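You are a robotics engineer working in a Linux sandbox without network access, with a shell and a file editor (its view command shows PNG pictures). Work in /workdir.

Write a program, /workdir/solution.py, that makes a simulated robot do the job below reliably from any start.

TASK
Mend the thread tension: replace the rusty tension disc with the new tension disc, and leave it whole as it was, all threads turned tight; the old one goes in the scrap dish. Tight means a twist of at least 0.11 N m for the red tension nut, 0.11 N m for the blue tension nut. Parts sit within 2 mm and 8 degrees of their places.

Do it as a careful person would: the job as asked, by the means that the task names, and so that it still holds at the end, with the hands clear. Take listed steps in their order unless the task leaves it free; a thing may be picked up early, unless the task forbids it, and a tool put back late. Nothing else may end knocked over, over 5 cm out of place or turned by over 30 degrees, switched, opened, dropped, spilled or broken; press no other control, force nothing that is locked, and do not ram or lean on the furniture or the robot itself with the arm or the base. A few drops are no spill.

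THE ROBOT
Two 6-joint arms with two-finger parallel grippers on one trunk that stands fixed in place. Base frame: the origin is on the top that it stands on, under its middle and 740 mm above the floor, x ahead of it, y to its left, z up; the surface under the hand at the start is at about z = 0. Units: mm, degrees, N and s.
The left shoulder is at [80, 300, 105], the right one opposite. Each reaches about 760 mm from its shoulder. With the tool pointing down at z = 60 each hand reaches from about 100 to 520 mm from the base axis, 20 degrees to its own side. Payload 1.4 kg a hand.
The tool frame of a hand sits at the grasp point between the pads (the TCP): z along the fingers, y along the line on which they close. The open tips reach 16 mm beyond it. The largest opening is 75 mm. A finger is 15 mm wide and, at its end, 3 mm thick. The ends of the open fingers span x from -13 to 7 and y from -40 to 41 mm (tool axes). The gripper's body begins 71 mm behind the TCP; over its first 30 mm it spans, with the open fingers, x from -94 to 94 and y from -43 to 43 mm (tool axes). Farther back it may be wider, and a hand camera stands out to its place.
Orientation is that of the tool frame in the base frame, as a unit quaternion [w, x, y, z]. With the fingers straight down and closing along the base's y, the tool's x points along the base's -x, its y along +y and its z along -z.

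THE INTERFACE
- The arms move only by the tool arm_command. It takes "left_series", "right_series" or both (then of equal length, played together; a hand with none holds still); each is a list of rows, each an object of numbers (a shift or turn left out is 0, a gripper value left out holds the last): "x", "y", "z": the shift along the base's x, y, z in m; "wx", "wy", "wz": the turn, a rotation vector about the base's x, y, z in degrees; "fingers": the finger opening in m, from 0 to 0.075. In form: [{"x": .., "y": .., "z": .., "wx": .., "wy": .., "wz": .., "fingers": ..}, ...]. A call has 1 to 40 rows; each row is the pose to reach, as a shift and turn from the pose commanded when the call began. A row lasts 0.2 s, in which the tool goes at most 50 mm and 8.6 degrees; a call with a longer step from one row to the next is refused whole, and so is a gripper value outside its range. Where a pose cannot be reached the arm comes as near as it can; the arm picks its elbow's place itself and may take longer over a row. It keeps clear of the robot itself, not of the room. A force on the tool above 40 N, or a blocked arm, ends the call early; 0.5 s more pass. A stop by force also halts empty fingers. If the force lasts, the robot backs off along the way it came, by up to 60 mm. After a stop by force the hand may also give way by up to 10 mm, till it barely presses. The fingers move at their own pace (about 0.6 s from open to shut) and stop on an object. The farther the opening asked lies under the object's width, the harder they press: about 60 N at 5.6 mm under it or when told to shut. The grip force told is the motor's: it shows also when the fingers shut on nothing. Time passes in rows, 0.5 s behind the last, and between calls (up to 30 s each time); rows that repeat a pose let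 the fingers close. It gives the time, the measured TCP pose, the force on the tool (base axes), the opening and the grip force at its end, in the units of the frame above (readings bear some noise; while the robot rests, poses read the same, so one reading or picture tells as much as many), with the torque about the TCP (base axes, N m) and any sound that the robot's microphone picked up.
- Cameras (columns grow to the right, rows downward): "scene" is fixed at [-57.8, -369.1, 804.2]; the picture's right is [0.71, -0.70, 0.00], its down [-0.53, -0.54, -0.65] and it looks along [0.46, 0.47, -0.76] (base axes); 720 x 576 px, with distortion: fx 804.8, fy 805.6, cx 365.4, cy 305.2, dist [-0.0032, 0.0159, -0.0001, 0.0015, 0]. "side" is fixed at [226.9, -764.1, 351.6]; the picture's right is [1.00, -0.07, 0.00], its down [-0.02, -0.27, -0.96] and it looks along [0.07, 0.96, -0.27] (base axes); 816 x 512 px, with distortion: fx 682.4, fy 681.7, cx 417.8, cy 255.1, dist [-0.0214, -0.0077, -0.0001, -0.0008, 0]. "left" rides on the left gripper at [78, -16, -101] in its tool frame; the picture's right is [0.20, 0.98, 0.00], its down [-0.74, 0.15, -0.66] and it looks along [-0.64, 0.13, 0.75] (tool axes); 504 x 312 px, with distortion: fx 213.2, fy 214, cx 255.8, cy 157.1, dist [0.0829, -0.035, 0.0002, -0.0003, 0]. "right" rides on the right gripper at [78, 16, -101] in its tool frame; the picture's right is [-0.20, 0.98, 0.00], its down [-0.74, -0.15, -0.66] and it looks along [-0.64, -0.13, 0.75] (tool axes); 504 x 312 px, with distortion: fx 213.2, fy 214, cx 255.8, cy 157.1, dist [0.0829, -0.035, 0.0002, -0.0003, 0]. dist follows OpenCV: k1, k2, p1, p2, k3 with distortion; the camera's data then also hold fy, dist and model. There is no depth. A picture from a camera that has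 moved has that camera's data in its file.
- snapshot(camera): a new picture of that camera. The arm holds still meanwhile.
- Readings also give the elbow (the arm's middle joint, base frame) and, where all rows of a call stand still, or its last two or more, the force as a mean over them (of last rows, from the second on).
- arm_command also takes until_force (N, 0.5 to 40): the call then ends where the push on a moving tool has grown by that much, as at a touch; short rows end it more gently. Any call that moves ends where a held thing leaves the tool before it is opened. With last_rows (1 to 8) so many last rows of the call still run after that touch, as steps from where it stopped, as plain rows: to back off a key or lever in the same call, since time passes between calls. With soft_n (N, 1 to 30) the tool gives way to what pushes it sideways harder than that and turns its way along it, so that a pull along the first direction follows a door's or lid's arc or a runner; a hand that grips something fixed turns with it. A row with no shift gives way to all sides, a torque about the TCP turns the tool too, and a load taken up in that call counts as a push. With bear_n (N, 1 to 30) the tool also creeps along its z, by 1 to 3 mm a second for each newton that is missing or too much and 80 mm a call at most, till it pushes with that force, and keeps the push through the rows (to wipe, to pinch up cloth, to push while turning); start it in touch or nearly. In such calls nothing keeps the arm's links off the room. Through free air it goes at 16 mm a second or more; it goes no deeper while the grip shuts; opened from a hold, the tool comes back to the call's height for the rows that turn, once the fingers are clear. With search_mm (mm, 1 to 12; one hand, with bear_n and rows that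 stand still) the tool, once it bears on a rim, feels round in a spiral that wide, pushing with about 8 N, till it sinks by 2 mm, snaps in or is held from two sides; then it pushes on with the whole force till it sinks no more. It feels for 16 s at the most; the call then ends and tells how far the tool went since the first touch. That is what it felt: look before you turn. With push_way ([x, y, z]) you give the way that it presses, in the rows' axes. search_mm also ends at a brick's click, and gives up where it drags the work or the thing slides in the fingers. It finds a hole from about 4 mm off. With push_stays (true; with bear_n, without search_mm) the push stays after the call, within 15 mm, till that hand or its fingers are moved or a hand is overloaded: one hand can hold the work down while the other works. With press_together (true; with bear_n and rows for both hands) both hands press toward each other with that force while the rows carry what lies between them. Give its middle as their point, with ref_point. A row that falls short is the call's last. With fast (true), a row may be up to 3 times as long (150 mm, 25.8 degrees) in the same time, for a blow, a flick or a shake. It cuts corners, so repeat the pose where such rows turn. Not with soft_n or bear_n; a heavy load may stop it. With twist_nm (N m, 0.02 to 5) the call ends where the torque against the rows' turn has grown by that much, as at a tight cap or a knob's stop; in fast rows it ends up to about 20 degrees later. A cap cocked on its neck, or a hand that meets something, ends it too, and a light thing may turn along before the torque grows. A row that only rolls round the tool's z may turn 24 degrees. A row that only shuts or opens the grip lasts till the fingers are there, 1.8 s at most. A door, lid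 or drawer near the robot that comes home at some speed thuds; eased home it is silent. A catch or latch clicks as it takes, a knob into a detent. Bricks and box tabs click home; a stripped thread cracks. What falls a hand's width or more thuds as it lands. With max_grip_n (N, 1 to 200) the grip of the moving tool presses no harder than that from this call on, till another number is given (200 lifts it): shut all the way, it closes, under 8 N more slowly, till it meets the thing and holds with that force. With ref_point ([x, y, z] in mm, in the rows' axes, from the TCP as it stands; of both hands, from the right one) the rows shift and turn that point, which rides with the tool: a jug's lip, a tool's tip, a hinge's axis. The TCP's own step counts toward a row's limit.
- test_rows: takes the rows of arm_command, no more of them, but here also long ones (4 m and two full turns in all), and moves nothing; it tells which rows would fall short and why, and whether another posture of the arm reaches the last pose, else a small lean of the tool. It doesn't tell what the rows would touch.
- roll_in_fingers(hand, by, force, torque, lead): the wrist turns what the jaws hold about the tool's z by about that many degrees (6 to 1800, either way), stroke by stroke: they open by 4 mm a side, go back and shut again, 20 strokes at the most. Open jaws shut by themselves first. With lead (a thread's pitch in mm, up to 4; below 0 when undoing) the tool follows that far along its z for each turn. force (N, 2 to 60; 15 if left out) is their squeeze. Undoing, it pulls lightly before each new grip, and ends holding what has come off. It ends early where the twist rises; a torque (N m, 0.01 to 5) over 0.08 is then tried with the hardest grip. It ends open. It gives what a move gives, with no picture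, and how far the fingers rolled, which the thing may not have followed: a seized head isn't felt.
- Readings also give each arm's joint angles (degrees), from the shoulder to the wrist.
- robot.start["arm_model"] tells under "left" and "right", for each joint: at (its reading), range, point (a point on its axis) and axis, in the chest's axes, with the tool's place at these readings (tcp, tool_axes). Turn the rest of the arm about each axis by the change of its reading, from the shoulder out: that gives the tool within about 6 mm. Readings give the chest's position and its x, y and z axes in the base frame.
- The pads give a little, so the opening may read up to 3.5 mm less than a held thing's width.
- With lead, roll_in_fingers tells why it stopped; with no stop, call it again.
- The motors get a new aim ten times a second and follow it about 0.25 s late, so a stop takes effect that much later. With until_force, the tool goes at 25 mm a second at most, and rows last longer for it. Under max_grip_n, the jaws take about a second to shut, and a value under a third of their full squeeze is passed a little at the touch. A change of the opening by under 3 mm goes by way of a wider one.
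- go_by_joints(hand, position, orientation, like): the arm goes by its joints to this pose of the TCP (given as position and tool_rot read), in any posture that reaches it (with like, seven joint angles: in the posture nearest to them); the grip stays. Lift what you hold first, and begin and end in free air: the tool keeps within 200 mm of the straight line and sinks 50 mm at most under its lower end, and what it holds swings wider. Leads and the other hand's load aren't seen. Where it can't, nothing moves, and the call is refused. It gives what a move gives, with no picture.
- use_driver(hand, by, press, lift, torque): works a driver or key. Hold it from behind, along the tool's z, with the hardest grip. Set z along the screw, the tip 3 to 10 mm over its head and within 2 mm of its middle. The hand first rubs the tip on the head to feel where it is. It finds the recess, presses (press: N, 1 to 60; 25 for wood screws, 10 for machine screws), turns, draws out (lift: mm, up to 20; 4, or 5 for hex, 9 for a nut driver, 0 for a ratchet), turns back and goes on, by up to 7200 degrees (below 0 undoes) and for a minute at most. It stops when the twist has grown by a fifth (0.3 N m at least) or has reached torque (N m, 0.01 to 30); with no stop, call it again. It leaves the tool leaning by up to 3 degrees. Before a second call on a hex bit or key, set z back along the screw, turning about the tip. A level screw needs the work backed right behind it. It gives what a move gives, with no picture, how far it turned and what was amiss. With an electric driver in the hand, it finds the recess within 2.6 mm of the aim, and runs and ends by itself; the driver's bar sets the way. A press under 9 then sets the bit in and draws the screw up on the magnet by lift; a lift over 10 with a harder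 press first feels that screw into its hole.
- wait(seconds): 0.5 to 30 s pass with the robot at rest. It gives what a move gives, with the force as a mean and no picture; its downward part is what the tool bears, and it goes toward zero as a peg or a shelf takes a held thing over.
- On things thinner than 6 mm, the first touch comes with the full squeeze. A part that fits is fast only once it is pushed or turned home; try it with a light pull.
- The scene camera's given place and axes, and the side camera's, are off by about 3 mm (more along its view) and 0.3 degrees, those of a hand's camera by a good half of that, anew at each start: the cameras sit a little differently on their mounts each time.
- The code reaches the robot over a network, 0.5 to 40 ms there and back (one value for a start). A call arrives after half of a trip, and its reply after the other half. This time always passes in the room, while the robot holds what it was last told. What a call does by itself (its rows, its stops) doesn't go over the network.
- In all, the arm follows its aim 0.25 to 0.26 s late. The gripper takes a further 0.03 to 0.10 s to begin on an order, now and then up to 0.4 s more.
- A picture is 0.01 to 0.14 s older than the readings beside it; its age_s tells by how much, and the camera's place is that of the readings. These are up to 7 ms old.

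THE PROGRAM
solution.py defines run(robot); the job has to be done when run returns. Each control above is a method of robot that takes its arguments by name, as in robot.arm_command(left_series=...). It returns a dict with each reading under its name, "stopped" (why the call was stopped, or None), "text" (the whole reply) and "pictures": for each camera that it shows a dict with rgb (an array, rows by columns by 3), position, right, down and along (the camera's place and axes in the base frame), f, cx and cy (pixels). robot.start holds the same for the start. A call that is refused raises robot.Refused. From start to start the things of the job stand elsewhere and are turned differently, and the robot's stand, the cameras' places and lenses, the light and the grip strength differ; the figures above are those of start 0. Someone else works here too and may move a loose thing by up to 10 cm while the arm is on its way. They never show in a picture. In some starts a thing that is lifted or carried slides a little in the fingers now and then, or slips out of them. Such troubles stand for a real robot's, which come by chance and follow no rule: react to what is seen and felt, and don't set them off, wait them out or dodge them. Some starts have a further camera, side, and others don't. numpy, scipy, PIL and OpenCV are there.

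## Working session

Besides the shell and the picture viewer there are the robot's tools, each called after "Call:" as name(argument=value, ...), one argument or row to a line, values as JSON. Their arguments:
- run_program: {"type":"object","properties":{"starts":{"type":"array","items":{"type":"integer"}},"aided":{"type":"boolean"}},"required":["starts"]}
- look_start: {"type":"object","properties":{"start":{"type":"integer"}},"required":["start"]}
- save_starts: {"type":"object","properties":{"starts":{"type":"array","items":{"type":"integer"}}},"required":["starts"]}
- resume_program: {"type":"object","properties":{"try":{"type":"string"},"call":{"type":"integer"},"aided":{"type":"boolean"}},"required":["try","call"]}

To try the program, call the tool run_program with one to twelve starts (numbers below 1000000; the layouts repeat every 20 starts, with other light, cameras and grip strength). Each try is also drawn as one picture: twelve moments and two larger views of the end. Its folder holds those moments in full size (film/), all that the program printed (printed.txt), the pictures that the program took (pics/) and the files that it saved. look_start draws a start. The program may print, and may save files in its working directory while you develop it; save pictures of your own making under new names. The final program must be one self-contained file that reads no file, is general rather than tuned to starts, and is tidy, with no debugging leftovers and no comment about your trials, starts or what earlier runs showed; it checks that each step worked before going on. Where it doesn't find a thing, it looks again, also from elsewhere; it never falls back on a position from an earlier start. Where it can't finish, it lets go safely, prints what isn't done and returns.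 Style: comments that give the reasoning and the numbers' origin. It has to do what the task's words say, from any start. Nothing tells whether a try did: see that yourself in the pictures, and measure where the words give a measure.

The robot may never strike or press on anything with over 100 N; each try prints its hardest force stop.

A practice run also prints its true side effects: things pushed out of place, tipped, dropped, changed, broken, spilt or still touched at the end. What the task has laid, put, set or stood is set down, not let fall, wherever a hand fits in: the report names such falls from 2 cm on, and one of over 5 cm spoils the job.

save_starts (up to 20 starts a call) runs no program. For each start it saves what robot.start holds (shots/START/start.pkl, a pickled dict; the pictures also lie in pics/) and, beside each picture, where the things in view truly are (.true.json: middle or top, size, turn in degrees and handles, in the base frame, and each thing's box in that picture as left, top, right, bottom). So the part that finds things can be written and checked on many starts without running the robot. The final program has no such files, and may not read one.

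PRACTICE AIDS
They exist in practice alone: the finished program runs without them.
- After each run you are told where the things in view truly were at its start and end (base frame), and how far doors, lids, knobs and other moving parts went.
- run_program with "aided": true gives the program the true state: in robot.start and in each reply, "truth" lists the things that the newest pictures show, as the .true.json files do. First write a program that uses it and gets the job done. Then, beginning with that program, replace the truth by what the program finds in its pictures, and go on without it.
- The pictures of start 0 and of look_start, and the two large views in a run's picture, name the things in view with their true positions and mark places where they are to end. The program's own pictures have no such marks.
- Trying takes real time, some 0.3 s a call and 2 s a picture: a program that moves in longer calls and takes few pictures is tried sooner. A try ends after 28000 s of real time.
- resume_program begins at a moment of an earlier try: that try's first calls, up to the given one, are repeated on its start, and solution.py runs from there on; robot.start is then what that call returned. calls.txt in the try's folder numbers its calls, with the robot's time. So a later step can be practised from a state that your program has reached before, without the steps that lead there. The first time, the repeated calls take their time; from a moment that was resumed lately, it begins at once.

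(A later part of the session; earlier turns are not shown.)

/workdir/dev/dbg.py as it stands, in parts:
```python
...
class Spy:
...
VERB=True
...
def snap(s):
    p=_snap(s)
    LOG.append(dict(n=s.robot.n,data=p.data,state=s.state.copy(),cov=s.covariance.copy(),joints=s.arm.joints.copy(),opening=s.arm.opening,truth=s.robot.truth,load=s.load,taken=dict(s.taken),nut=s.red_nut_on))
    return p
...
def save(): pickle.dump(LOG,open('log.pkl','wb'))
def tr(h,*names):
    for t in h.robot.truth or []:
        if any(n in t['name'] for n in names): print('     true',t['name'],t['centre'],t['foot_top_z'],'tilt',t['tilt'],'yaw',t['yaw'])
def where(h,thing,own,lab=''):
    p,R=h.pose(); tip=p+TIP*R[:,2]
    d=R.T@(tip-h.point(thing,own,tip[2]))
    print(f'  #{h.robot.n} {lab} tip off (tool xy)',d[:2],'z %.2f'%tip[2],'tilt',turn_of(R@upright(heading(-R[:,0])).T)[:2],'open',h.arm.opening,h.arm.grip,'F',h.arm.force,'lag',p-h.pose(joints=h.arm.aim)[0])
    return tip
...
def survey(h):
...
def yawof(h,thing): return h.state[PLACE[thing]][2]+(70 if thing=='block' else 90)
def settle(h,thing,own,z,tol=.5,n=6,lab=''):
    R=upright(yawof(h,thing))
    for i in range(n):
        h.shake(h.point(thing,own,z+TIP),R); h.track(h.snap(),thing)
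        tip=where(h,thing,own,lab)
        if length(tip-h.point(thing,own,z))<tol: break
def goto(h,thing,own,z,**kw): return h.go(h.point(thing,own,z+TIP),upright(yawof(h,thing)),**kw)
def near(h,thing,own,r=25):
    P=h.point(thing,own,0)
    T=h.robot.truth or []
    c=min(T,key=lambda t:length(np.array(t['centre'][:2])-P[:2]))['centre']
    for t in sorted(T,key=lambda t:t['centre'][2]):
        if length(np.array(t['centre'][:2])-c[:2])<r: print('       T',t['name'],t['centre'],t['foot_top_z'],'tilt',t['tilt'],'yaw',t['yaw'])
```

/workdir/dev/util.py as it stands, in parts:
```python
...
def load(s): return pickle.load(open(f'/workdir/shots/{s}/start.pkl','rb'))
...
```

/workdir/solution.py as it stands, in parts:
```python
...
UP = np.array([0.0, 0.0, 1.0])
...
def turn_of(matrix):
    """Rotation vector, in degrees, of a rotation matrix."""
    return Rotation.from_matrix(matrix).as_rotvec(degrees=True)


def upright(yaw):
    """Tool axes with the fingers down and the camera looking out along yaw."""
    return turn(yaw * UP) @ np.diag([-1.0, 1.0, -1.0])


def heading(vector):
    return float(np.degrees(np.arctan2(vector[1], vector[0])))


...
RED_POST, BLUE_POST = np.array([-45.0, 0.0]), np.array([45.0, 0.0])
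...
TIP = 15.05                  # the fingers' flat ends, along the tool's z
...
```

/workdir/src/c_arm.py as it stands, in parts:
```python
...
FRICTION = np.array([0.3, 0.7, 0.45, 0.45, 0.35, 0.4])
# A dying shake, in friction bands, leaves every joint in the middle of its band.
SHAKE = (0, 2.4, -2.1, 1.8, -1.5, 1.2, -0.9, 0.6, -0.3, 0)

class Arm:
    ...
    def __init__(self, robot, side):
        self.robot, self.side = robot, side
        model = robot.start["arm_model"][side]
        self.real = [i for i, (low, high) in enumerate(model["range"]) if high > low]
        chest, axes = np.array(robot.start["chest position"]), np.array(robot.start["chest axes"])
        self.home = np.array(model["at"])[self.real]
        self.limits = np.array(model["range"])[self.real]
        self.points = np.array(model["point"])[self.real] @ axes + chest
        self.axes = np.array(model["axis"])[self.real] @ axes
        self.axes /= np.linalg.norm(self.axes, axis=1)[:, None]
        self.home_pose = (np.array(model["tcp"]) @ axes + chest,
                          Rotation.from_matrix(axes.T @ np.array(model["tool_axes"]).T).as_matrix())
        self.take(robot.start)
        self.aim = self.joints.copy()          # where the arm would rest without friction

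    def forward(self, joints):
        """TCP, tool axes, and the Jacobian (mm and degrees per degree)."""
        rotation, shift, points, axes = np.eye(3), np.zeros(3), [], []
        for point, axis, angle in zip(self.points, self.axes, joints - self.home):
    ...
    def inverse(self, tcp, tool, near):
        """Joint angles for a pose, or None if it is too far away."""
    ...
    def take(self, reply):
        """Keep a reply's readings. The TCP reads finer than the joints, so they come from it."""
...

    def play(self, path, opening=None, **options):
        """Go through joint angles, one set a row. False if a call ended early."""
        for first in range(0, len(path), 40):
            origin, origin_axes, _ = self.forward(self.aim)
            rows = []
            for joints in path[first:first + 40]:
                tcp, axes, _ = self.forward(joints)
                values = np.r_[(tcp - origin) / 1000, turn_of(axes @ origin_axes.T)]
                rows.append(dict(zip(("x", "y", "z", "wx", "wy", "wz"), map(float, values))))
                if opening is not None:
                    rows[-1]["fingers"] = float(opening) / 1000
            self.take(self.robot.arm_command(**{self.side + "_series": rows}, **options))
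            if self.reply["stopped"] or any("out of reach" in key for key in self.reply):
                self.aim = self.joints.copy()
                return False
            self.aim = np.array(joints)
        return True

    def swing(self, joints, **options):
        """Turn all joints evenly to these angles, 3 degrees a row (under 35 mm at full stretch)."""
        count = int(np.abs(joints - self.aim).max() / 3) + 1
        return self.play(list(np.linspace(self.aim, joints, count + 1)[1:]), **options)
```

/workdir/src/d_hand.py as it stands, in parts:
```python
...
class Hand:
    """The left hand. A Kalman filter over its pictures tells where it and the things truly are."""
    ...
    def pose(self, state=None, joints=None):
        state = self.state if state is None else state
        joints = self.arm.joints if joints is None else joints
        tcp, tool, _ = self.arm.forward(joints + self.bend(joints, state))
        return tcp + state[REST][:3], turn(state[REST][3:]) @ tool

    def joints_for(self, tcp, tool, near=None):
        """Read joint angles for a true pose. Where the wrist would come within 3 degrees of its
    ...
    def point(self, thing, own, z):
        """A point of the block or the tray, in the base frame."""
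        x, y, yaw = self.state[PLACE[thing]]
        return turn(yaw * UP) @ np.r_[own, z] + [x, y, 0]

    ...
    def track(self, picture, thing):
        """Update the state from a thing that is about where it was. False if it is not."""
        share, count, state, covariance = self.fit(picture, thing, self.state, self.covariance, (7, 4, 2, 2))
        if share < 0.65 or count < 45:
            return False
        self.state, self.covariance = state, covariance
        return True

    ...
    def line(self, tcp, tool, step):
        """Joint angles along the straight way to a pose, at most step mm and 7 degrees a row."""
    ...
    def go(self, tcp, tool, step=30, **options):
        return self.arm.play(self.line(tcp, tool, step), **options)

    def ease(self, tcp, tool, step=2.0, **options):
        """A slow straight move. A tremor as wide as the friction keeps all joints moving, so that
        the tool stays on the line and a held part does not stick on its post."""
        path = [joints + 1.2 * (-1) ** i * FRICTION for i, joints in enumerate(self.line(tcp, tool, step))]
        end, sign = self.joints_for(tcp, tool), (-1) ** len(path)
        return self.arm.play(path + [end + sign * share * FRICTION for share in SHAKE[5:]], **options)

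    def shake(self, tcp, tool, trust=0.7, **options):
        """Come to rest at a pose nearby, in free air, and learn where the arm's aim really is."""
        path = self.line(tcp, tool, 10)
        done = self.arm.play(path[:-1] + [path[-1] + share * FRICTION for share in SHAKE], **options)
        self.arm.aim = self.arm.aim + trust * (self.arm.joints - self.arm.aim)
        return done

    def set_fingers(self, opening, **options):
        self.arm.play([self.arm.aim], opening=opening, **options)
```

View /workdir/runs/008_start13/film.png

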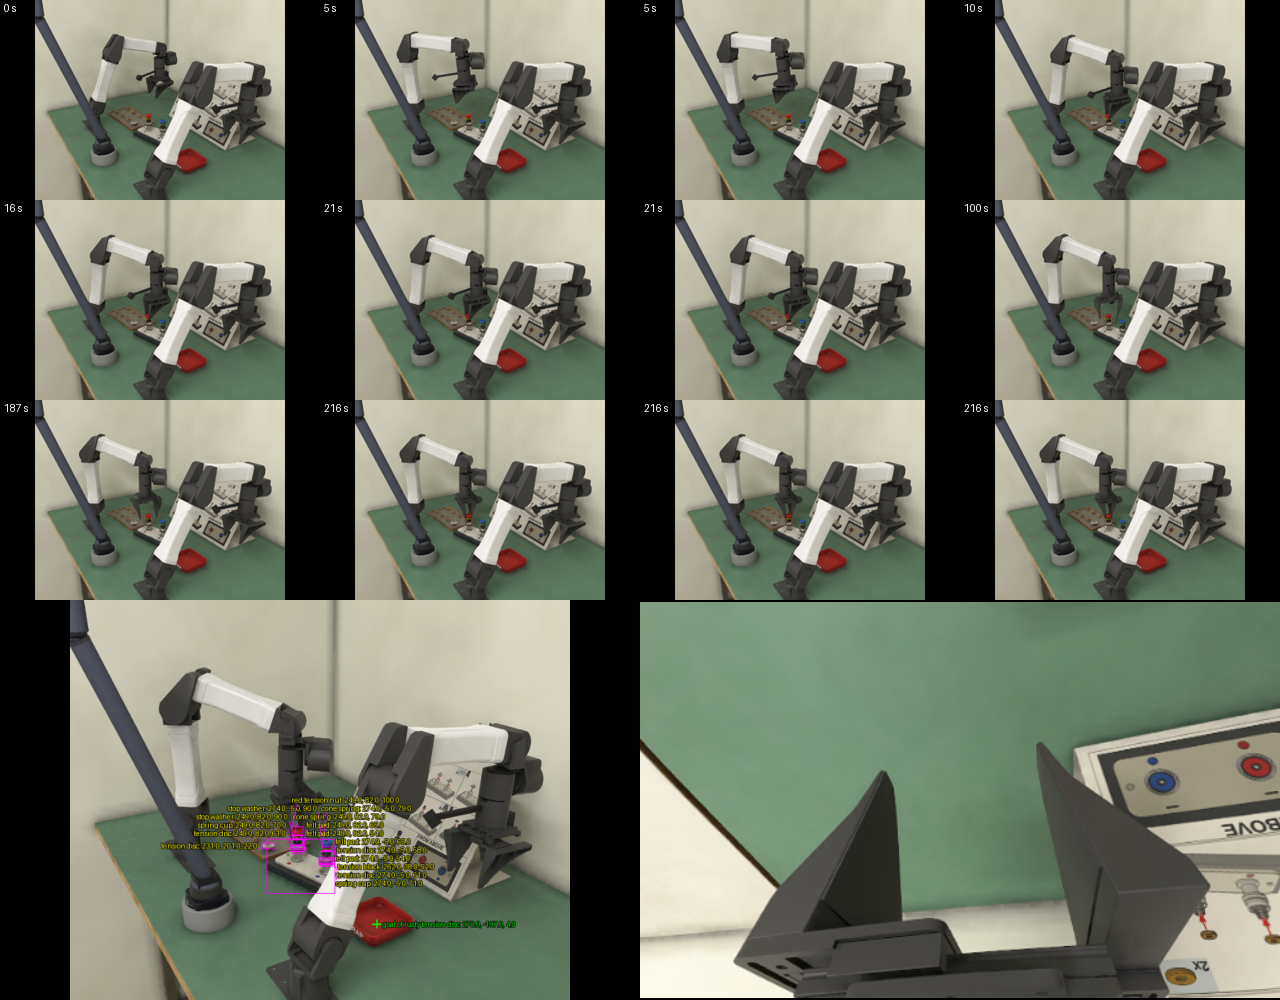

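```bash
cd /workdir && python3 -c "
import pickle,numpy as np
for i in range(20):
    s=pickle.load(open(f'shots/{i}/start.pkl','rb'));print(i,s['left_position'],s['left_tool_rot'],s['left_joint angles'],s['right_position'],s['right_tool_rot'])"; head -c 1500 runs/008_start13/calls.txt; cat runs/008_start13/pics/000_left.json | head -c 1500
```

```text
0 [396.1, 295.8, 120.8] [-0.004, 0.0, 1.0, -0.003] [0.5, 24.7, 0.0, 75.4, 80.3, 89.7, 0.5] [396.6, -295.7, 124.0] [-0.009, 0.0, 1.0, 0.003]
1 [397.0, 295.5, 120.6] [-0.004, 0.0, 1.0, -0.005] [0.4, 24.9, 0.0, 75.3, 80.2, 89.4, 0.4] [396.9, -295.9, 124.2] [-0.009, 0.002, 1.0, 0.004]
2 [397.5, 295.4, 126.5] [-0.003, -0.001, 1.0, -0.004] [0.5, 25.0, 0.0, 73.7, 81.6, 89.6, 0.6] [392.9, -295.8, 126.1] [-0.015, 0.001, 1.0, 0.004]
3 [396.3, 295.2, 121.6] [-0.004, -0.001, 1.0, -0.004] [0.5, 24.8, 0.0, 75.2, 80.5, 89.5, 0.5] [397.2, -295.4, 124.6] [-0.007, 0.003, 1.0, 0.004]
4 [398.1, 295.4, 127.8] [0.001, 0.0, 1.0, -0.003] [0.5, 24.7, 0.0, 73.7, 81.4, 89.6, 0.5] [397.1, -295.9, 124.5] [-0.008, 0.001, 1.0, 0.004]
5 [396.3, 295.6, 121.4] [-0.004, 0.0, 1.0, -0.004] [0.5, 24.8, 0.0, 75.2, 80.5, 89.6, 0.5] [398.6, -295.8, 124.3] [-0.005, -0.001, 1.0, 0.003]
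6 [396.8, 295.5, 121.3] [-0.002, -0.001, 1.0, -0.004] [0.5, 24.6, 0.0, 75.4, 80.2, 89.5, 0.6] [394.9, -296.3, 124.7] [-0.011, 0.001, 1.0, 0.004]
7 [396.8, 295.6, 120.5] [-0.003, 0.0, 1.0, -0.004] [0.5, 24.8, 0.0, 75.3, 80.3, 89.5, 0.5] [395.6, -295.7, 124.2] [-0.01, 0.001, 1.0, 0.003]
8 [397.6, 295.2, 120.7] [-0.001, 0.0, 1.0, -0.004] [0.5, 24.7, 0.0, 75.4, 80.0, 89.5, 0.5] [397.2, -295.7, 124.8] [-0.008, 0.001, 1.0, 0.003]
9 [395.7, 296.0, 121.6] [-0.005, -0.001, 1.0, -0.003] [0.4, 24.8, 0.0, 75.2, 80.6, 89.6, 0.6] [397.3, -295.9, 124.6] [-0.007, 0.001, 1.0, 0.003]
10 [397.5, 295.4, 118.5] [-0.002, -0.001, 1.0, -0.003] [0.5, 24.8, 0.0, 75.8, 79.7, 89.7, 0.6] [394.5, -295.1, 128.7] [-0.009, 0.0, 1.0, 0.004]
11 [396.2, 295.5, 120.9] [-0.004, -0.001, 1.0, -0.004] [0.5, 24.7, 0.0, 75.5, 80.3, 89.5, 0.6] [398.1, -295.4, 123.9] [-0.006, 0.001, 1.0, 0.004]
12 [396.4, 296.0, 125.2] [-0.003, -0.001, 1.0, -0.003] [0.5, 24.8, 0.0, 74.3, 81.3, 89.7, 0.6] [396.7, -295.9, 123.8] [-0.009, 0.001, 1.0, 0.003]
13 [393.1, 296.7, 115.5] [-0.011, -0.002, 1.0, -0.001] [0.4, 24.6, 0.0, 76.9, 79.7, 89.9, 0.6] [397.7, -295.9, 130.5] [0.003, 0.0, 1.0, 0.003]
14 [397.5, 295.7, 117.3] [-0.002, -0.001, 1.0, -0.004] [0.4, 24.8, 0.0, 76.1, 79.3, 89.5, 0.5] [397.8, -295.5, 124.5] [-0.006, 0.0, 1.0, 0.004]
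15 [396.9, 295.6, 121.0] [-0.004, 0.0, 1.0, -0.003] [0.5, 24.8, 0.0, 75.2, 80.3, 89.6, 0.5] [396.7, -295.8, 124.1] [-0.009, 0.001, 1.0, 0.004]
16 [398.5, 295.4, 110.1] [-0.001, -0.001, 1.0, -0.003] [0.5, 24.8, 0.0, 77.8, 77.5, 89.6, 0.6] [397.6, -295.6, 124.1] [-0.007, 0.001, 1.0, 0.003]
17 [393.5, 295.7, 124.0] [-0.009, -0.001, 1.0, -0.004] [0.4, 24.7, 0.0, 74.9, 81.5, 89.6, 0.5] [395.5, -295.9, 125.4] [-0.01, 0.002, 1.0, 0.003]
18 [395.5, 295.9, 123.7] [-0.006, -0.001, 1.0, -0.002] [0.5, 24.8, 0.0, 74.6, 81.2, 89.8, 0.6] [304.1, -296.2, 127.6] [-0.005, 0.001, 1.0, 0.002]
19 [396.7, 295.9, 127.4] [-0.003, -0.001, 1.0, -0.003] [0.4, 24.9, 0.0, 73.6, 81.9, 89.6, 0.6] [398.0, -295.6, 126.5] [-0.003, 0.001, 1.0, 0.003]
1 1.2 s arm_command
2 1.2 s snapshot
3 3.0 s arm_command
4 3.0 s snapshot
5 5.1 s arm_command
6 5.1 s snapshot
7 6.9 s arm_command
8 9.6 s arm_command
9 9.6 s snapshot
10 10.5 s arm_command
11 13.0 s arm_command
12 13.0 s snapshot
13 15.6 s arm_command
14 15.6 s snapshot
15 18.2 s arm_command
16 18.2 s snapshot
17 20.8 s arm_command
18 20.9 s snapshot
19 22.9 s arm_command
20 22.9 s snapshot
21 100.0 s roll_in_fingers
22 100.0 s snapshot
23 186.5 s roll_in_fingers
24 186.5 s snapshot
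25 215.7 s roll_in_fingers
26 215.8 s snapshot
{"position": [317.6, 280.0, 219.2], "right": [-0.2068, 0.9783, 0.0035], "down": [0.7512, 0.1565, 0.6413], "along": [0.6269, 0.1352, -0.7673], "f": 213.2, "cx": 255.8, "cy": 157.1, "fy": 214.0, "dist": [0.0829, -0.035, 0.0002, -0.0003, 0], "model": "radial", "age_s": 0.027}
```

```bash
cd /workdir && python3 - <<'EOF'
s=open('src/c_arm.py').read()
s=s.replace('''        self.aim = self.joints.copy()          # where the arm would rest without friction
''','''        self.aim = self.joints.copy()          # where the arm would rest without friction
        # The command lies beyond the aim by the sag. At the start it is upright, about 8 mm higher.
        tcp, tool, _ = self.forward(self.joints)
        self.sag = self.inverse(tcp + 8 * UP, upright(heading(-tool[:, 0])), self.joints) - self.joints
''')
s=s.replace("origin, origin_axes, _ = self.forward(self.aim)","origin, origin_axes, _ = self.forward(self.aim + self.sag)")
s=s.replace("                tcp, axes, _ = self.forward(joints)\n                values","                tcp, axes, _ = self.forward(joints + self.sag)\n                values")
s=s.replace('''    def swing(self''','''    def learn(self, trust):
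        """The arm rests in the middle of its friction bands: what it is off its aim is sag."""
        change = trust * (self.joints - self.aim)
        self.aim, self.sag = self.aim + change, self.sag - change

    def roll(self, angle, step=20, **options):
        """Turn only the last joint to this angle; friction keeps the others still."""
        end = np.r_[self.aim[:5], angle]
        count = int(abs(angle - self.aim[5]) / step) + 1
        return self.play(list(np.linspace(self.aim, end, count + 1)[1:]), **options)

    def swing(self''')
open('src/c_arm.py','w').write(s)
s=open('src/d_hand.py').read()
s=s.replace("        self.arm.aim = self.arm.aim + trust * (self.arm.joints - self.arm.aim)\n","        self.arm.learn(trust)\n")
open('src/d_hand.py','w').write(s)
EOF
cat > dev/e6.py <<'EOF'
def run(robot):
    global VERB
    robot=Spy(robot); h=Hand(robot); a=h.arm
    h.go(np.array([330,300,160.]),upright(0))
    survey(h); h.taken={3:4}
    h.set_fingers(34); h.track(h.snap(),'fingers'); VERB=False
    goto(h,'block',RED_POST,125); settle(h,'block',RED_POST,115,1.5)
    goto(h,'block',RED_POST,95); settle(h,'block',RED_POST,92,.8)
    h.red_nut_on=False; print('sag',a.sag)
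    for q in(105,-105):
        a.roll(q); print(a.joints); h.track(h.snap(),'block'); where(h,'block',RED_POST,'free')
    for i in range(24):
        h.set_fingers(0,max_grip_n=15)
        a.roll(-95); t0=a.reply['left_ft_torque']; a.roll(105); t1=a.reply['left_ft_torque']; z0=h.pose()[0][2]
        held=a.aim.copy(); p,R=h.pose(joints=held)
        h.go(p+7*UP,R); z1=h.pose()[0][2]
        print(i,'tq',t0,t1,'rise %.1f'%(z1-z0),a.force,a.joints)
        h.track(h.snap(),'block'); where(h,'block',RED_POST,'pull'); tr(h,'red tension')
        if z1-z0>2.5: break
        a.play([held]); h.set_fingers(34); a.roll(-105)
    h.go(p+30*UP,R); a.roll(30); h.snap(); tr(h,'red tension'); near(h,'block',RED_POST)
    save()
EOF
cat src/[a-d]_*.py dev/dbg.py dev/e6.py > solution.py
```

```text
(no output)
```

Call:
run_program(
  starts=[13],
  aided=true,
)

```text
start 13: the program crashed; ended at 22 s after 19 calls; force stops 0; side effects: none; picture: runs/009_start13/film.png
truly, at the start (base frame, mm): tension block middle [262.0, 38.0, 52.0], turned -74.0 degrees; felt pad middle [249.0, 82.0, 54.0], turned -74.0 degrees; tension disc middle [231.0, 201.0, 22.0], turned -85.0 degrees; tension disc middle [249.0, 82.0, 61.0], turned -74.0 degrees; felt pad middle [249.0, 82.0, 65.0], turned -74.0 degrees; spring cup middle [249.0, 82.0, 70.0], turned -74.0 degrees; cone spring middle [249.0, 82.0, 79.0], turned -74.0 degrees; stop washer middle [249.0, 82.0, 90.0], turned -74.0 degrees; felt pad middle [274.0, -5.0, 54.0], turned -74.0 degrees; tension disc middle [274.0, -5.0, 58.0], turned -74.0 degrees; tension disc middle [274.0, -5.0, 61.0], turned -74.0 degrees; felt pad middle [274.0, -5.0, 65.0], turned -74.0 degrees; spring cup middle [274.0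, -5.0, 71.0], turned -74.0 degrees; cone spring middle [274.0, -5.0, 79.0], turned -74.0 degrees; stop washer middle [274.0, -5.0, 90.0], turned -74.0 degrees; red tension nut middle [249.0, 82.0, 100.0], turned -74.0 degrees
truly, at the end (base frame, mm): tension block middle [262.0, 38.0, 52.0], turned -74.0 degrees; felt pad middle [249.0, 82.0, 54.0], turned -74.0 degrees; tension disc middle [231.0, 201.0, 22.0], turned -85.0 degrees; tension disc middle [249.0, 82.0, 61.0], turned -74.0 degrees; felt pad middle [249.0, 82.0, 65.0], turned -74.0 degrees; spring cup middle [249.0, 82.0, 70.0], turned -74.0 degrees; cone spring middle [249.0, 82.0, 79.0], turned -74.0 degrees; stop washer middle [249.0, 82.0, 90.0], turned -74.0 degrees; felt pad middle [274.0, -5.0, 54.0], turned -74.0 degrees; tension disc middle [274.0, -5.0, 58.0], turned -74.0 degrees; tension disc middle [274.0, -5.0, 61.0], turned -74.0 degrees; felt pad middle [274.0, -5.0, 65.0], turned -74.0 degrees; spring cup middle [274.0, -5.0, 71.0], turned -74.0 degrees; cone spring middle [274.0, -5.0, 79.0], turned -74.0 degrees; stop washer middle [274.0, -5.0, 90.0], turned -74.0 degrees; red tension nut middle [249.0, 82.0, 100.0], turned -74.0 degrees
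     fit#2 fingers share 0.91 n 67 shift [0. 0. 0.]
     fit#4 block share 0.83 n 120 shift [-14.38   6.02   4.69]
     fit#4 block share 0.82 n 118 shift [-9.85  7.19  4.42]
     fit#4 tray share 0.81 n 215 shift [-18.04   0.7    2.61]
     fit#6 tray share 0.95 n 333 shift [-1.2   1.3  -0.19]
     fit#8 block share 0.92 n 141 shift [ 1.19 -2.28 -1.  ]
     fit#8 tray share 0.76 n 121 shift [ 0.32 -0.35 -0.08]
     fit#10 fingers share 0.86 n 64 shift [ 0.03 -0.01 -0.09]
  #13  tip off (tool xy) [0.89 0.49] z 113.15 tilt [-0.6   0.52] open 34.5 0.0 F [0.1 0.6 0. ] lag [-0.28  0.1  -0.67]
  #15  tip off (tool xy) [-0.34  1.35] z 114.99 tilt [-0.24 -0.07] open 34.5 0.2 F [-0.6 -0.9  0.1] lag [ 0.    0.31 -0.02]
  #18  tip off (tool xy) [-0.02 -0.36] z 91.69 tilt [-0.02  0.24] open 34.5 0.2 F [ 0.   0.6 -0.1] lag [ 0.02 -0.29 -0.1 ]
sag [ 0.33 -1.06 -1.01  0.79  0.78  0.6 ]
Traceback (most recent call last):
  File "solution.py", line 709, in run
    a.roll(q); print(a.joints); h.track(h.snap(),'block'); where(h,'block',RED_POST,'free')
    ~~~~~~^^^
  File "solution.py", line 424, in roll
    return self.play(list(np.linspace(self.aim, end, count + 1)[1:]), **options)
           ~~~~~~~~~^^^^^^^^^^^^^^^^^^^^^^^^^^^^^^^^^^^^^^^^^^^^^^^^^^^^^^^^^^^^
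  File "solution.py", line 408, in play
    self.take(self.robot.arm_command(**{self.side + "_series": rows}, **options))
              ~~~~~~~~~~~~~~~~~~~~~~^^^^^^^^^^^^^^^^^^^^^^^^^^^^^^^^^^^^^^^^^^^^
  File "solution.py", line 642, in g
    out=f(**kw); s.n+=1
Refused: row 1 steps farther than a row can; nothing moved
```

```bash
cd /workdir && cat runs/009_start13/printed.txt | cut -c1-330| head -100
```

```text
     fit#2 fingers share 0.91 n 67 shift [0. 0. 0.]
     fit#4 block share 0.83 n 120 shift [-14.38   6.02   4.69]
     fit#4 block share 0.82 n 118 shift [-9.85  7.19  4.42]
     fit#4 tray share 0.81 n 215 shift [-18.04   0.7    2.61]
     fit#6 tray share 0.95 n 333 shift [-1.2   1.3  -0.19]
     fit#8 block share 0.92 n 141 shift [ 1.19 -2.28 -1.  ]
     fit#8 tray share 0.76 n 121 shift [ 0.32 -0.35 -0.08]
     fit#10 fingers share 0.86 n 64 shift [ 0.03 -0.01 -0.09]
  #13  tip off (tool xy) [0.89 0.49] z 113.15 tilt [-0.6   0.52] open 34.5 0.0 F [0.1 0.6 0. ] lag [-0.28  0.1  -0.67]
  #15  tip off (tool xy) [-0.34  1.35] z 114.99 tilt [-0.24 -0.07] open 34.5 0.2 F [-0.6 -0.9  0.1] lag [ 0.    0.31 -0.02]
  #18  tip off (tool xy) [-0.02 -0.36] z 91.69 tilt [-0.02  0.24] open 34.5 0.2 F [ 0.   0.6 -0.1] lag [ 0.02 -0.29 -0.1 ]
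sag [ 0.33 -1.06 -1.01  0.79  0.78  0.6 ]
Traceback (most recent call last):
  File "solution.py", line 709, in run
    a.roll(q); print(a.joints); h.track(h.snap(),'block'); where(h,'block',RED_POST,'free')
    ~~~~~~^^^
  File "solution.py", line 424, in roll
    return self.play(list(np.linspace(self.aim, end, count + 1)[1:]), **options)
           ~~~~~~~~~^^^^^^^^^^^^^^^^^^^^^^^^^^^^^^^^^^^^^^^^^^^^^^^^^^^^^^^^^^^^
  File "solution.py", line 408, in play
    self.take(self.robot.arm_command(**{self.side + "_series": rows}, **options))
              ~~~~~~~~~~~~~~~~~~~~~~^^^^^^^^^^^^^^^^^^^^^^^^^^^^^^^^^^^^^^^^^^^^
  File "solution.py", line 642, in g
    out=f(**kw); s.n+=1
Refused: row 1 steps farther than a row can; nothing moved
```

```bash
cd /workdir && cat > dev/e7.py <<'EOF'
def run(robot):
    robot=Spy(robot)
    def go(rows,**k):
        try:
            r=robot.arm_command(left_series=rows,**k); print(rows[-1],r['left_position'],r['left_joint angles'],r['left_tool_rot'],r['clock'])
        except robot.Refused as e: print('refused',rows[0],k,e)
    r=robot.start; print(r['left_position'],r['left_joint angles'],r['left_tool_rot'])
    go([{'x':0}])
    go([{'x':-.03},{'x':-.06},{'x':-.09},{'x':-.12}])
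    sh=[{'x':.004*s,'y':.004*s,'z':.006*s,'wx':s,'wy':s} for s in(1,-.85,.7,-.55,.4,-.25,.1,0)]
    go(sh)
    go([{'wz':20}]); go([{'wz':-20}])
    go([{'wz':20}],twist_nm=2); go([{'wz':-20}],twist_nm=2)
    go([{'wz':20,'wy':.4}]); go([{'wz':-20,'wy':-.4}])
    go([{'wz':20,'wx':.4}]); go([{'wz':-20,'wx':-.4}])
    go([{'wz':20,'wx':-.4}]); go([{'wz':-20,'wx':.4}])
    go([{'wz':20,'wx':-1}]); go([{'wz':-20,'wx':1}])
    go([{'wz':8*i} for i in range(1,13)]); go(sh)
    go([{'wz':-8*i} for i in range(1,25)]); go(sh)
    go([{'wz':24*i} for i in range(1,9)],fast=True); go(sh)
EOF
cat src/[a-d]_*.py dev/dbg.py dev/e7.py > solution.py
```

```text
(no output)
```

Call:
run_program(
  starts=[13],
  aided=true,
)

```text
start 13: the program ran to its end; ended at 30 s after 21 calls; force stops 0; side effects: none; picture: runs/010_start13/film.png
truly, at the start (base frame, mm): tension block middle [262.0, 38.0, 52.0], turned -74.0 degrees; felt pad middle [249.0, 82.0, 54.0], turned -74.0 degrees; tension disc middle [231.0, 201.0, 22.0], turned -85.0 degrees; tension disc middle [249.0, 82.0, 61.0], turned -74.0 degrees; felt pad middle [249.0, 82.0, 65.0], turned -74.0 degrees; spring cup middle [249.0, 82.0, 70.0], turned -74.0 degrees; cone spring middle [249.0, 82.0, 79.0], turned -74.0 degrees; stop washer middle [249.0, 82.0, 90.0], turned -74.0 degrees; felt pad middle [274.0, -5.0, 54.0], turned -74.0 degrees; tension disc middle [274.0, -5.0, 58.0], turned -74.0 degrees; tension disc middle [274.0, -5.0, 61.0], turned -74.0 degrees; felt pad middle [274.0, -5.0, 65.0], turned -74.0 degrees; spring cup middle [274.0, -5.0, 71.0], turned -74.0 degrees; cone spring middle [274.0, -5.0, 79.0], turned -74.0 degrees; stop washer middle [274.0, -5.0,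 90.0], turned -74.0 degrees; red tension nut middle [249.0, 82.0, 100.0], turned -74.0 degrees
truly, at the end (base frame, mm): tension block middle [262.0, 38.0, 52.0], turned -74.0 degrees; felt pad middle [249.0, 82.0, 54.0], turned -74.0 degrees; tension disc middle [231.0, 201.0, 22.0], turned -85.0 degrees; tension disc middle [249.0, 82.0, 61.0], turned -74.0 degrees; felt pad middle [249.0, 82.0, 65.0], turned -74.0 degrees; spring cup middle [249.0, 82.0, 70.0], turned -74.0 degrees; cone spring middle [249.0, 82.0, 79.0], turned -74.0 degrees; stop washer middle [249.0, 82.0, 90.0], turned -74.0 degrees; felt pad middle [274.0, -5.0, 54.0], turned -74.0 degrees; tension disc middle [274.0, -5.0, 58.0], turned -74.0 degrees; tension disc middle [274.0, -5.0, 61.0], turned -74.0 degrees; felt pad middle [274.0, -5.0, 65.0], turned -74.0 degrees; spring cup middle [274.0, -5.0, 71.0], turned -74.0 degrees; cone spring middle [274.0, -5.0, 79.0], turned -74.0 degrees; stop washer middle [274.0, -5.0, 90.0], turned -74.0 degrees; red tension nut middle [249.0, 82.0, 100.0], turned -74.0 degrees
89.9, 0.6] [-0.011, -0.002, 1.0, -0.001] 0.8
{'x': -0.12} [277.1, 297.9, 115.8] [0.4, -1.4, 0.0, 108.3, 74.1, 89.9, 0.4] [-0.009, 0.0, 1.0, -0.001] 2.1
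{'x': 0.0, 'y': 0.0, 'z': 0.0, 'wx': 0, 'wy': 0} [272.6, 297.5, 115.2] [0.5, -2.0, 0.0, 109.1, 74.4, 89.9, 0.5] [-0.013, 0.0, 1.0, -0.001] 4.2
{'wz': 20} [274.8, 296.6, 115.4] [-2.7, -2.1, 0.0, 109.1, 74.3, 89.6, 16.6] [-0.012, -0.168, 0.986, -0.002] 4.9
{'wz': -20} [271.2, 296.9, 115.1] [0.3, -2.2, 0.0, 109.3, 74.4, 89.7, 1.4] [-0.013, -0.01, 1.0, -0.002] 5.7
{'wz': 20} [274.0, 296.8, 115.0] [-2.8, -2.2, 0.0, 109.3, 74.4, 89.6, 16.4] [-0.013, -0.167, 0.986, -0.001] 6.4
{'wz': -20} [271.4, 296.9, 115.1] [0.3, -2.2, 0.0, 109.3, 74.4, 89.7, 1.4] [-0.013, -0.01, 1.0, -0.002] 7.1
{'wz': 20, 'wy': 0.4} [273.8, 296.4, 115.1] [-2.7, -2.2, 0.0, 109.3, 74.4, 89.5, 16.5] [-0.014, -0.167, 0.986, -0.002] 7.8
{'wz': -20, 'wy': -0.4} [271.6, 296.9, 115.1] [0.4, -2.2, 0.0, 109.3, 74.4, 89.8, 1.3] [-0.013, -0.008, 1.0, -0.002] 8.6
{'wz': 20, 'wx': 0.4} [273.9, 295.1, 115.0] [-2.3, -2.2, 0.0, 109.3, 74.3, 89.9, 17.1] [-0.013, -0.168, 0.986, 0.0] 9.3
{'wz': -20, 'wx': -0.4} [271.4, 297.4, 115.1] [0.3, -2.2, 0.0, 109.3, 74.4, 89.8, 1.3] [-0.013, -0.009, 1.0, -0.001] 10.1
{'wz': 20, 'wx': -0.4} [274.4, 296.2, 115.2] [-2.9, -2.4, 0.0, 109.3, 74.2, 89.4, 16.4] [-0.011, -0.168, 0.986, -0.004] 10.8
{'wz': -20, 'wx': 0.4} [271.9, 297.2, 115.3] [0.1, -2.4, 0.0, 109.4, 74.2, 89.6, 1.4] [-0.011, -0.011, 1.0, -0.004] 11.5
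{'wz': 20, 'wx': -1} [274.3, 296.7, 115.3] [-3.4, -2.4, 0.0, 109.4, 74.1, 88.7, 16.1] [-0.011, -0.169, 0.985, -0.01] 12.2
{'wz': -20, 'wx': 1} [271.5, 296.8, 114.8] [0.4, -2.3, 0.0, 109.5, 74.2, 89.7, 1.2] [-0.011, -0.007, 1.0, -0.002] 13.0
{'wz': 96} [276.5, 297.0, 115.8] [-11.8, -12.6, 0.0, 118.0, 74.2, 88.9, 83.5] [0.003, 0.738, -0.674, 0.01] 16.0
{'x': 0.0, 'y': 0.0, 'z': 0.0, 'wx': 0, 'wy': 0} [271.7, 296.1, 114.4] [-11.8, -13.1, 0.0, 118.8, 74.6, 88.8, 84.1] [0.008, 0.742, -0.67, 0.007] 18.1
{'wz': -192} [276.2, 296.5, 115.7] [13.3, -12.0, 0.0, 117.6, 74.4, 91.0, -81.7] [-0.005, 0.737, 0.675, 0.008] 23.4
{'x': 0.0, 'y': 0.0, 'z': 0.0, 'wx': 0, 'wy': 0} [273.0, 296.7, 114.7] [13.6, -12.5, 0.0, 118.2, 74.6, 91.2, -82.1] [-0.008, 0.742, 0.67, 0.007] 25.5
{'wz': 192} [276.0, 297.3, 116.0] [-11.8, -12.5, 0.0, 117.9, 74.3, 88.9, 83.2] [0.003, 0.737, -0.675, 0.009] 27.6
{'x': 0.0, 'y': 0.0, 'z': 0.0, 'wx': 0, 'wy': 0} [272.3, 296.7, 114.7] [-12.0, -13.1, 0.0, 118.7, 74.6, 88.8, 83.9] [0.007, 0.743, -0.669, 0.008] 29.8
```

```bash
cd /workdir && python3 - <<'EOF'
s=open('src/c_arm.py').read()
a=s.index("    def play(self"); b=s.index("    def learn(self")
s=s[:a]+'''    def play(self, path, opening=None, shake=(), **options):
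        """Go through joint angles, one set a row, then shake. False if a call ended early.

        Each joint is commanded ahead by its friction, the way it is going, so that it does not trail.
        """
        push, steps = self.push, []
        for before, joints in zip([self.aim] + path, path):
            push = np.clip(push + 6 * (joints - before), -0.85 * FRICTION, 0.85 * FRICTION)
            steps.append((joints, push))
        steps += [(path[-1], share * FRICTION) for share in shake]
        for first in range(0, len(steps), 40):
            origin, origin_axes, _ = self.forward(self.aim + self.sag + self.push)
            rows = []
            for joints, push in steps[first:first + 40]:
                tcp, axes, _ = self.forward(joints + self.sag + push)
                values = np.r_[(tcp - origin) / 1000, turn_of(axes @ origin_axes.T)]
                rows.append(dict(zip(("x", "y", "z", "wx", "wy", "wz"), map(float, values))))
                if opening is not None:
                    rows[-1]["fingers"] = float(opening) / 1000
            self.take(self.robot.arm_command(**{self.side + "_series": rows}, **options))
            if self.reply["stopped"] or any("out of reach" in key for key in self.reply):
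                self.aim, self.push = self.joints.copy(), np.zeros(6)
                return False
            self.aim, self.push = joints, push
        return True

'''+s[b:]
a=s.index("    def roll(self"); b=s.index("    def swing(self")
s=s[:a]+s[b:]
s=s.replace("SHAKE = (0, 2.4,","SHAKE = (2.4,")
s=s.replace('''        # The command lies beyond the aim by the sag. At the start it is upright, about 8 mm higher.
        tcp, tool, _ = self.forward(self.joints)
        self.sag = self.inverse(tcp + 8 * UP, upright(heading(-tool[:, 0])), self.joints) - self.joints
''','''        self.sag = np.zeros(6)                 # the command lies beyond the aim by the sag
        self.push = np.zeros(6)                # and by the push against friction
''')
open('src/c_arm.py','w').write(s)
s=open('src/d_hand.py').read()
a=s.index("    def ease(self"); b=s.index("    def set_fingers")
s=s[:a]+'''    def shake(self, tcp, tool, trust=0.7, **options):
        """Come to rest at a pose in free air, and learn where the arm's aim really is."""
        done = self.arm.play(self.line(tcp, tool, 20), shake=SHAKE, **options)
        self.arm.learn(trust)
        return done

    def roll(self, tcp, yaw, step=18, **options):
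        """Turn the upright tool about itself to this yaw."""
        origin, tool = self.pose(joints=self.arm.aim)
        middle = heading(origin - self.arm.points[0])
        first = middle + (heading(-tool[:, 0]) - middle + 180) % 360 - 180
        count = int(abs(yaw - first) / step) + 1
        path = [self.arm.aim]
        for share in np.arange(1, count + 1) / count:
            path.append(self.joints_for(origin + share * (tcp - origin), upright(first + share * (yaw - first)), path[-1]))
        return self.arm.play(path[1:], fast=step > 8, **options)

'''+s[b:]
open('src/d_hand.py','w').write(s)
EOF
cat > dev/e6.py <<'EOF'
def run(robot):
    global VERB
    robot=Spy(robot); h=Hand(robot); a=h.arm
    h.go(np.array([330,300,160.]),upright(0))
    survey(h); h.taken={3:4}
    h.set_fingers(38); h.track(h.snap(),'fingers'); VERB=False
    goto(h,'block',RED_POST,125); settle(h,'block',RED_POST,115,1.5)
    goto(h,'block',RED_POST,92,step=5); h.track(h.snap(),'block'); where(h,'block',RED_POST,'ff')
    settle(h,'block',RED_POST,92,.8)
    h.red_nut_on=False; print('sag',a.sag)
    z=92; P=lambda dz=0:h.point('block',RED_POST,z+dz+TIP); mid=heading(P()-a.points[0])
    for q in(112,-112):
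        h.roll(P(),mid+q); print(a.joints); h.track(h.snap(),'block'); where(h,'block',RED_POST,'free')
        h.shake(P(),upright(mid+q)); h.track(h.snap(),'block'); where(h,'block',RED_POST,'free shaken')
    for i in range(24):
        h.set_fingers(0,max_grip_n=15)
        z+=.6
        h.roll(P(),mid+112); t1=a.reply['left_ft_torque']; z0=h.pose()[0][2]; f0=a.force
        h.go(P(5),upright(mid+112)); z1=h.pose()[0][2]
        print(i,'tq',t1,'rise %.1f'%(z1-z0),f0,a.force,a.reply['clock'])
        h.track(h.snap(),'block'); where(h,'block',RED_POST,'pull'); tr(h,'red tension')
        if z1-z0>2.5: break
        h.go(P(),upright(mid+112),opening=38); h.set_fingers(38); h.roll(P(),mid-112,shake=SHAKE); a.learn(.5); where(h,'block',RED_POST,'back')
    h.go(P(20),upright(mid+112)); h.roll(P(20),yawof(h,'block')); h.snap(); tr(h,'red tension'); near(h,'block',RED_POST)
    save()
EOF
cat src/[a-d]_*.py dev/dbg.py dev/e6.py > solution.py
```

```text
(no output)
```

Call:
run_program(
  starts=[13],
  aided=true,
)

```text
start 13: the program ran to its end; ended at 149 s after 95 calls; force stops 0; side effects: tension red nut is still touched; picture: runs/011_start13/film.png
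truly, at the start (base frame, mm): tension block middle [262.0, 38.0, 52.0], turned -74.0 degrees; felt pad middle [249.0, 82.0, 54.0], turned -74.0 degrees; tension disc middle [231.0, 201.0, 22.0], turned -85.0 degrees; tension disc middle [249.0, 82.0, 61.0], turned -74.0 degrees; felt pad middle [249.0, 82.0, 65.0], turned -74.0 degrees; spring cup middle [249.0, 82.0, 70.0], turned -74.0 degrees; cone spring middle [249.0, 82.0, 79.0], turned -74.0 degrees; stop washer middle [249.0, 82.0, 90.0], turned -74.0 degrees; felt pad middle [274.0, -5.0, 54.0], turned -74.0 degrees; tension disc middle [274.0, -5.0, 58.0], turned -74.0 degrees; tension disc middle [274.0, -5.0, 61.0], turned -74.0 degrees; felt pad middle [274.0, -5.0, 65.0], turned -74.0 degrees; spring cup middle [274.0, -5.0, 71.0], turned -74.0 degrees; cone spring middle [274.0, -5.0, 79.0], turned -74.0 degrees; stop washer middle [274.0, -5.0, 90.0], turned -74.0 degrees; red tension nut middle [249.0, 82.0, 100.0], turned -74.0 degrees
truly, at the end (base frame, mm): tension block middle [262.0, 38.0, 52.0], turned -74.0 degrees; felt pad middle [249.0, 82.0, 54.0], turned -74.0 degrees; tension disc middle [231.0, 201.0, 22.0], turned -85.0 degrees; tension disc middle [249.0, 82.0, 61.0], turned -74.0 degrees; felt pad middle [249.0, 82.0, 65.0], turned -74.0 degrees; spring cup middle [249.0, 82.0, 70.0], turned -74.0 degrees; cone spring middle [249.0, 82.0, 79.0], turned -74.0 degrees; stop washer middle [249.0, 82.0, 90.0], turned -74.0 degrees; felt pad middle [274.0, -5.0, 54.0], turned -74.0 degrees; tension disc middle [274.0, -5.0, 58.0], turned -74.0 degrees; tension disc middle [274.0, -5.0, 61.0], turned -74.0 degrees; felt pad middle [274.0, -5.0, 65.0], turned -74.0 degrees;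 spring cup middle [274.0, -5.0, 71.0], turned -74.0 degrees; cone spring middle [274.0, -5.0, 79.0], turned -74.0 degrees; stop washer middle [274.0, -5.0, 90.0], turned -74.0 degrees; red tension nut middle [248.0, 83.0, 126.0], turned -77.0 degrees
 lag [-0.02 -0.02  0.2 ]
5 tq [-0.14, -0.07, -0.06] rise 0.5 [2.5 1.  2.3] [-0.3  1.4 -3.3] 96.7
  #64 pull tip off (tool xy) [-1.84 -0.11] z 95.78 tilt [ 0.84 -0.2 ] open 24.0 15.3 F [-0.3  1.4 -3.3] lag [ 0.94  1.19 -4.76]
     true red tension nut [249.0, 82.0, 103.0] [96.0, 111.0] tilt 0 yaw -179.0
  #67 back tip off (tool xy) [0.01 0.52] z 95.82 tilt [-0.01 -0.06] open 38.0 0.1 F [ 1.7 -2.2  0.6] lag [ 0.05 -0.26  0.11]
6 tq [0.06, -0.08, -0.09] rise 0.2 [ 3.6 -2.7  0.3] [ 1.3  0.3 -4.1] 109.3
  #71 pull tip off (tool xy) [-1.68 -0.11] z 95.78 tilt [ 0.6  -0.26] open 24.0 14.3 F [ 1.3  0.3 -4.1] lag [ 0.58  1.37 -5.41]
     true red tension nut [249.0, 82.0, 104.0] [96.0, 111.0] tilt 0 yaw 45.0
  #74 back tip off (tool xy) [ 0.32 -0.16] z 95.87 tilt [-0.04  0.12] open 38.0 0.1 F [ 0.1 -1.   0.4] lag [ 0.09  0.11 -0.16]
7 tq [0.0, 0.06, -0.03] rise 0.3 [ 4.2 -1.4  0.1] [-1.3  1.3 -6.2] 121.8
  #78 pull tip off (tool xy) [-2.04 -0.09] z 96.16 tilt [ 0.65 -0.38] open 24.0 14.4 F [-1.3  1.3 -6.2] lag [ 0.82  1.66 -5.59]
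     true red tension nut [249.0, 82.0, 104.0] [97.0, 112.0] tilt 0 yaw -92.0
  #81 back tip off (tool xy) [0.67 0.91] z 97.06 tilt [-0.22 -0.27] open 38.0 0.1 F [-0.8  0.7 -0.6] lag [ 0.39 -0.3   0.13]
8 tq [0.05, 0.05, -0.04] rise 0.0 [ 3.3 -0.5  1.5] [ 0.3 -0.4 -4.9] 134.4
  #85 pull tip off (tool xy) [-1.62 -0.11] z 97.28 tilt [ 0.54 -0.25] open 24.0 14.9 F [ 0.3 -0.4 -4.9] lag [ 0.45  1.1  -5.18]
     true red tension nut [249.0, 82.0, 105.0] [98.0, 113.0] tilt 0 yaw 132.0
  #88 back tip off (tool xy) [-0.93 -1.32] z 96.72 tilt [0.26 0.31] open 38.0 0.0 F [0.3 0.  0. ] lag [-0.68  0.4  -0.34]
9 tq [0.04, 0.01, -0.02] rise 3.8 [ 3.  -1.8  1.2] [-0.5  0.8 -1.2] 147.0
  #92 pull tip off (tool xy) [-2.21  0.77] z 102.82 tilt [ 0.66 -0.57] open 23.8 14.4 F [-0.5  0.8 -1.2] lag [ 0.92  1.66 -0.24]
     true red tension nut [248.0, 82.0, 111.0] [104.0, 119.0] tilt 0 yaw -6.0
     true red tension nut [248.0, 83.0, 126.0] [119.0, 134.0] tilt 0 yaw -76.0
       T felt pad [249.0, 82.0, 54.0] [52.0, 56.0] tilt 0 yaw -74.0
       T tension disc [249.0, 82.0, 61.0] [59.0, 63.0] tilt 0 yaw -74.0
       T felt pad [249.0, 82.0, 65.0] [63.0, 67.0] tilt 0 yaw -74.0
       T spring cup [249.0, 82.0, 70.0] [67.0, 74.0] tilt 0 yaw -74.0
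       T cone spring [249.0, 82.0, 79.0] [70.0, 88.0] tilt 0 yaw -74.0
       T stop washer [249.0, 82.0, 90.0] [88.0, 92.0] tilt 0 yaw -74.0
       T red tension nut [248.0, 83.0, 126.0] [119.0, 134.0] tilt 0 yaw -76.0
```

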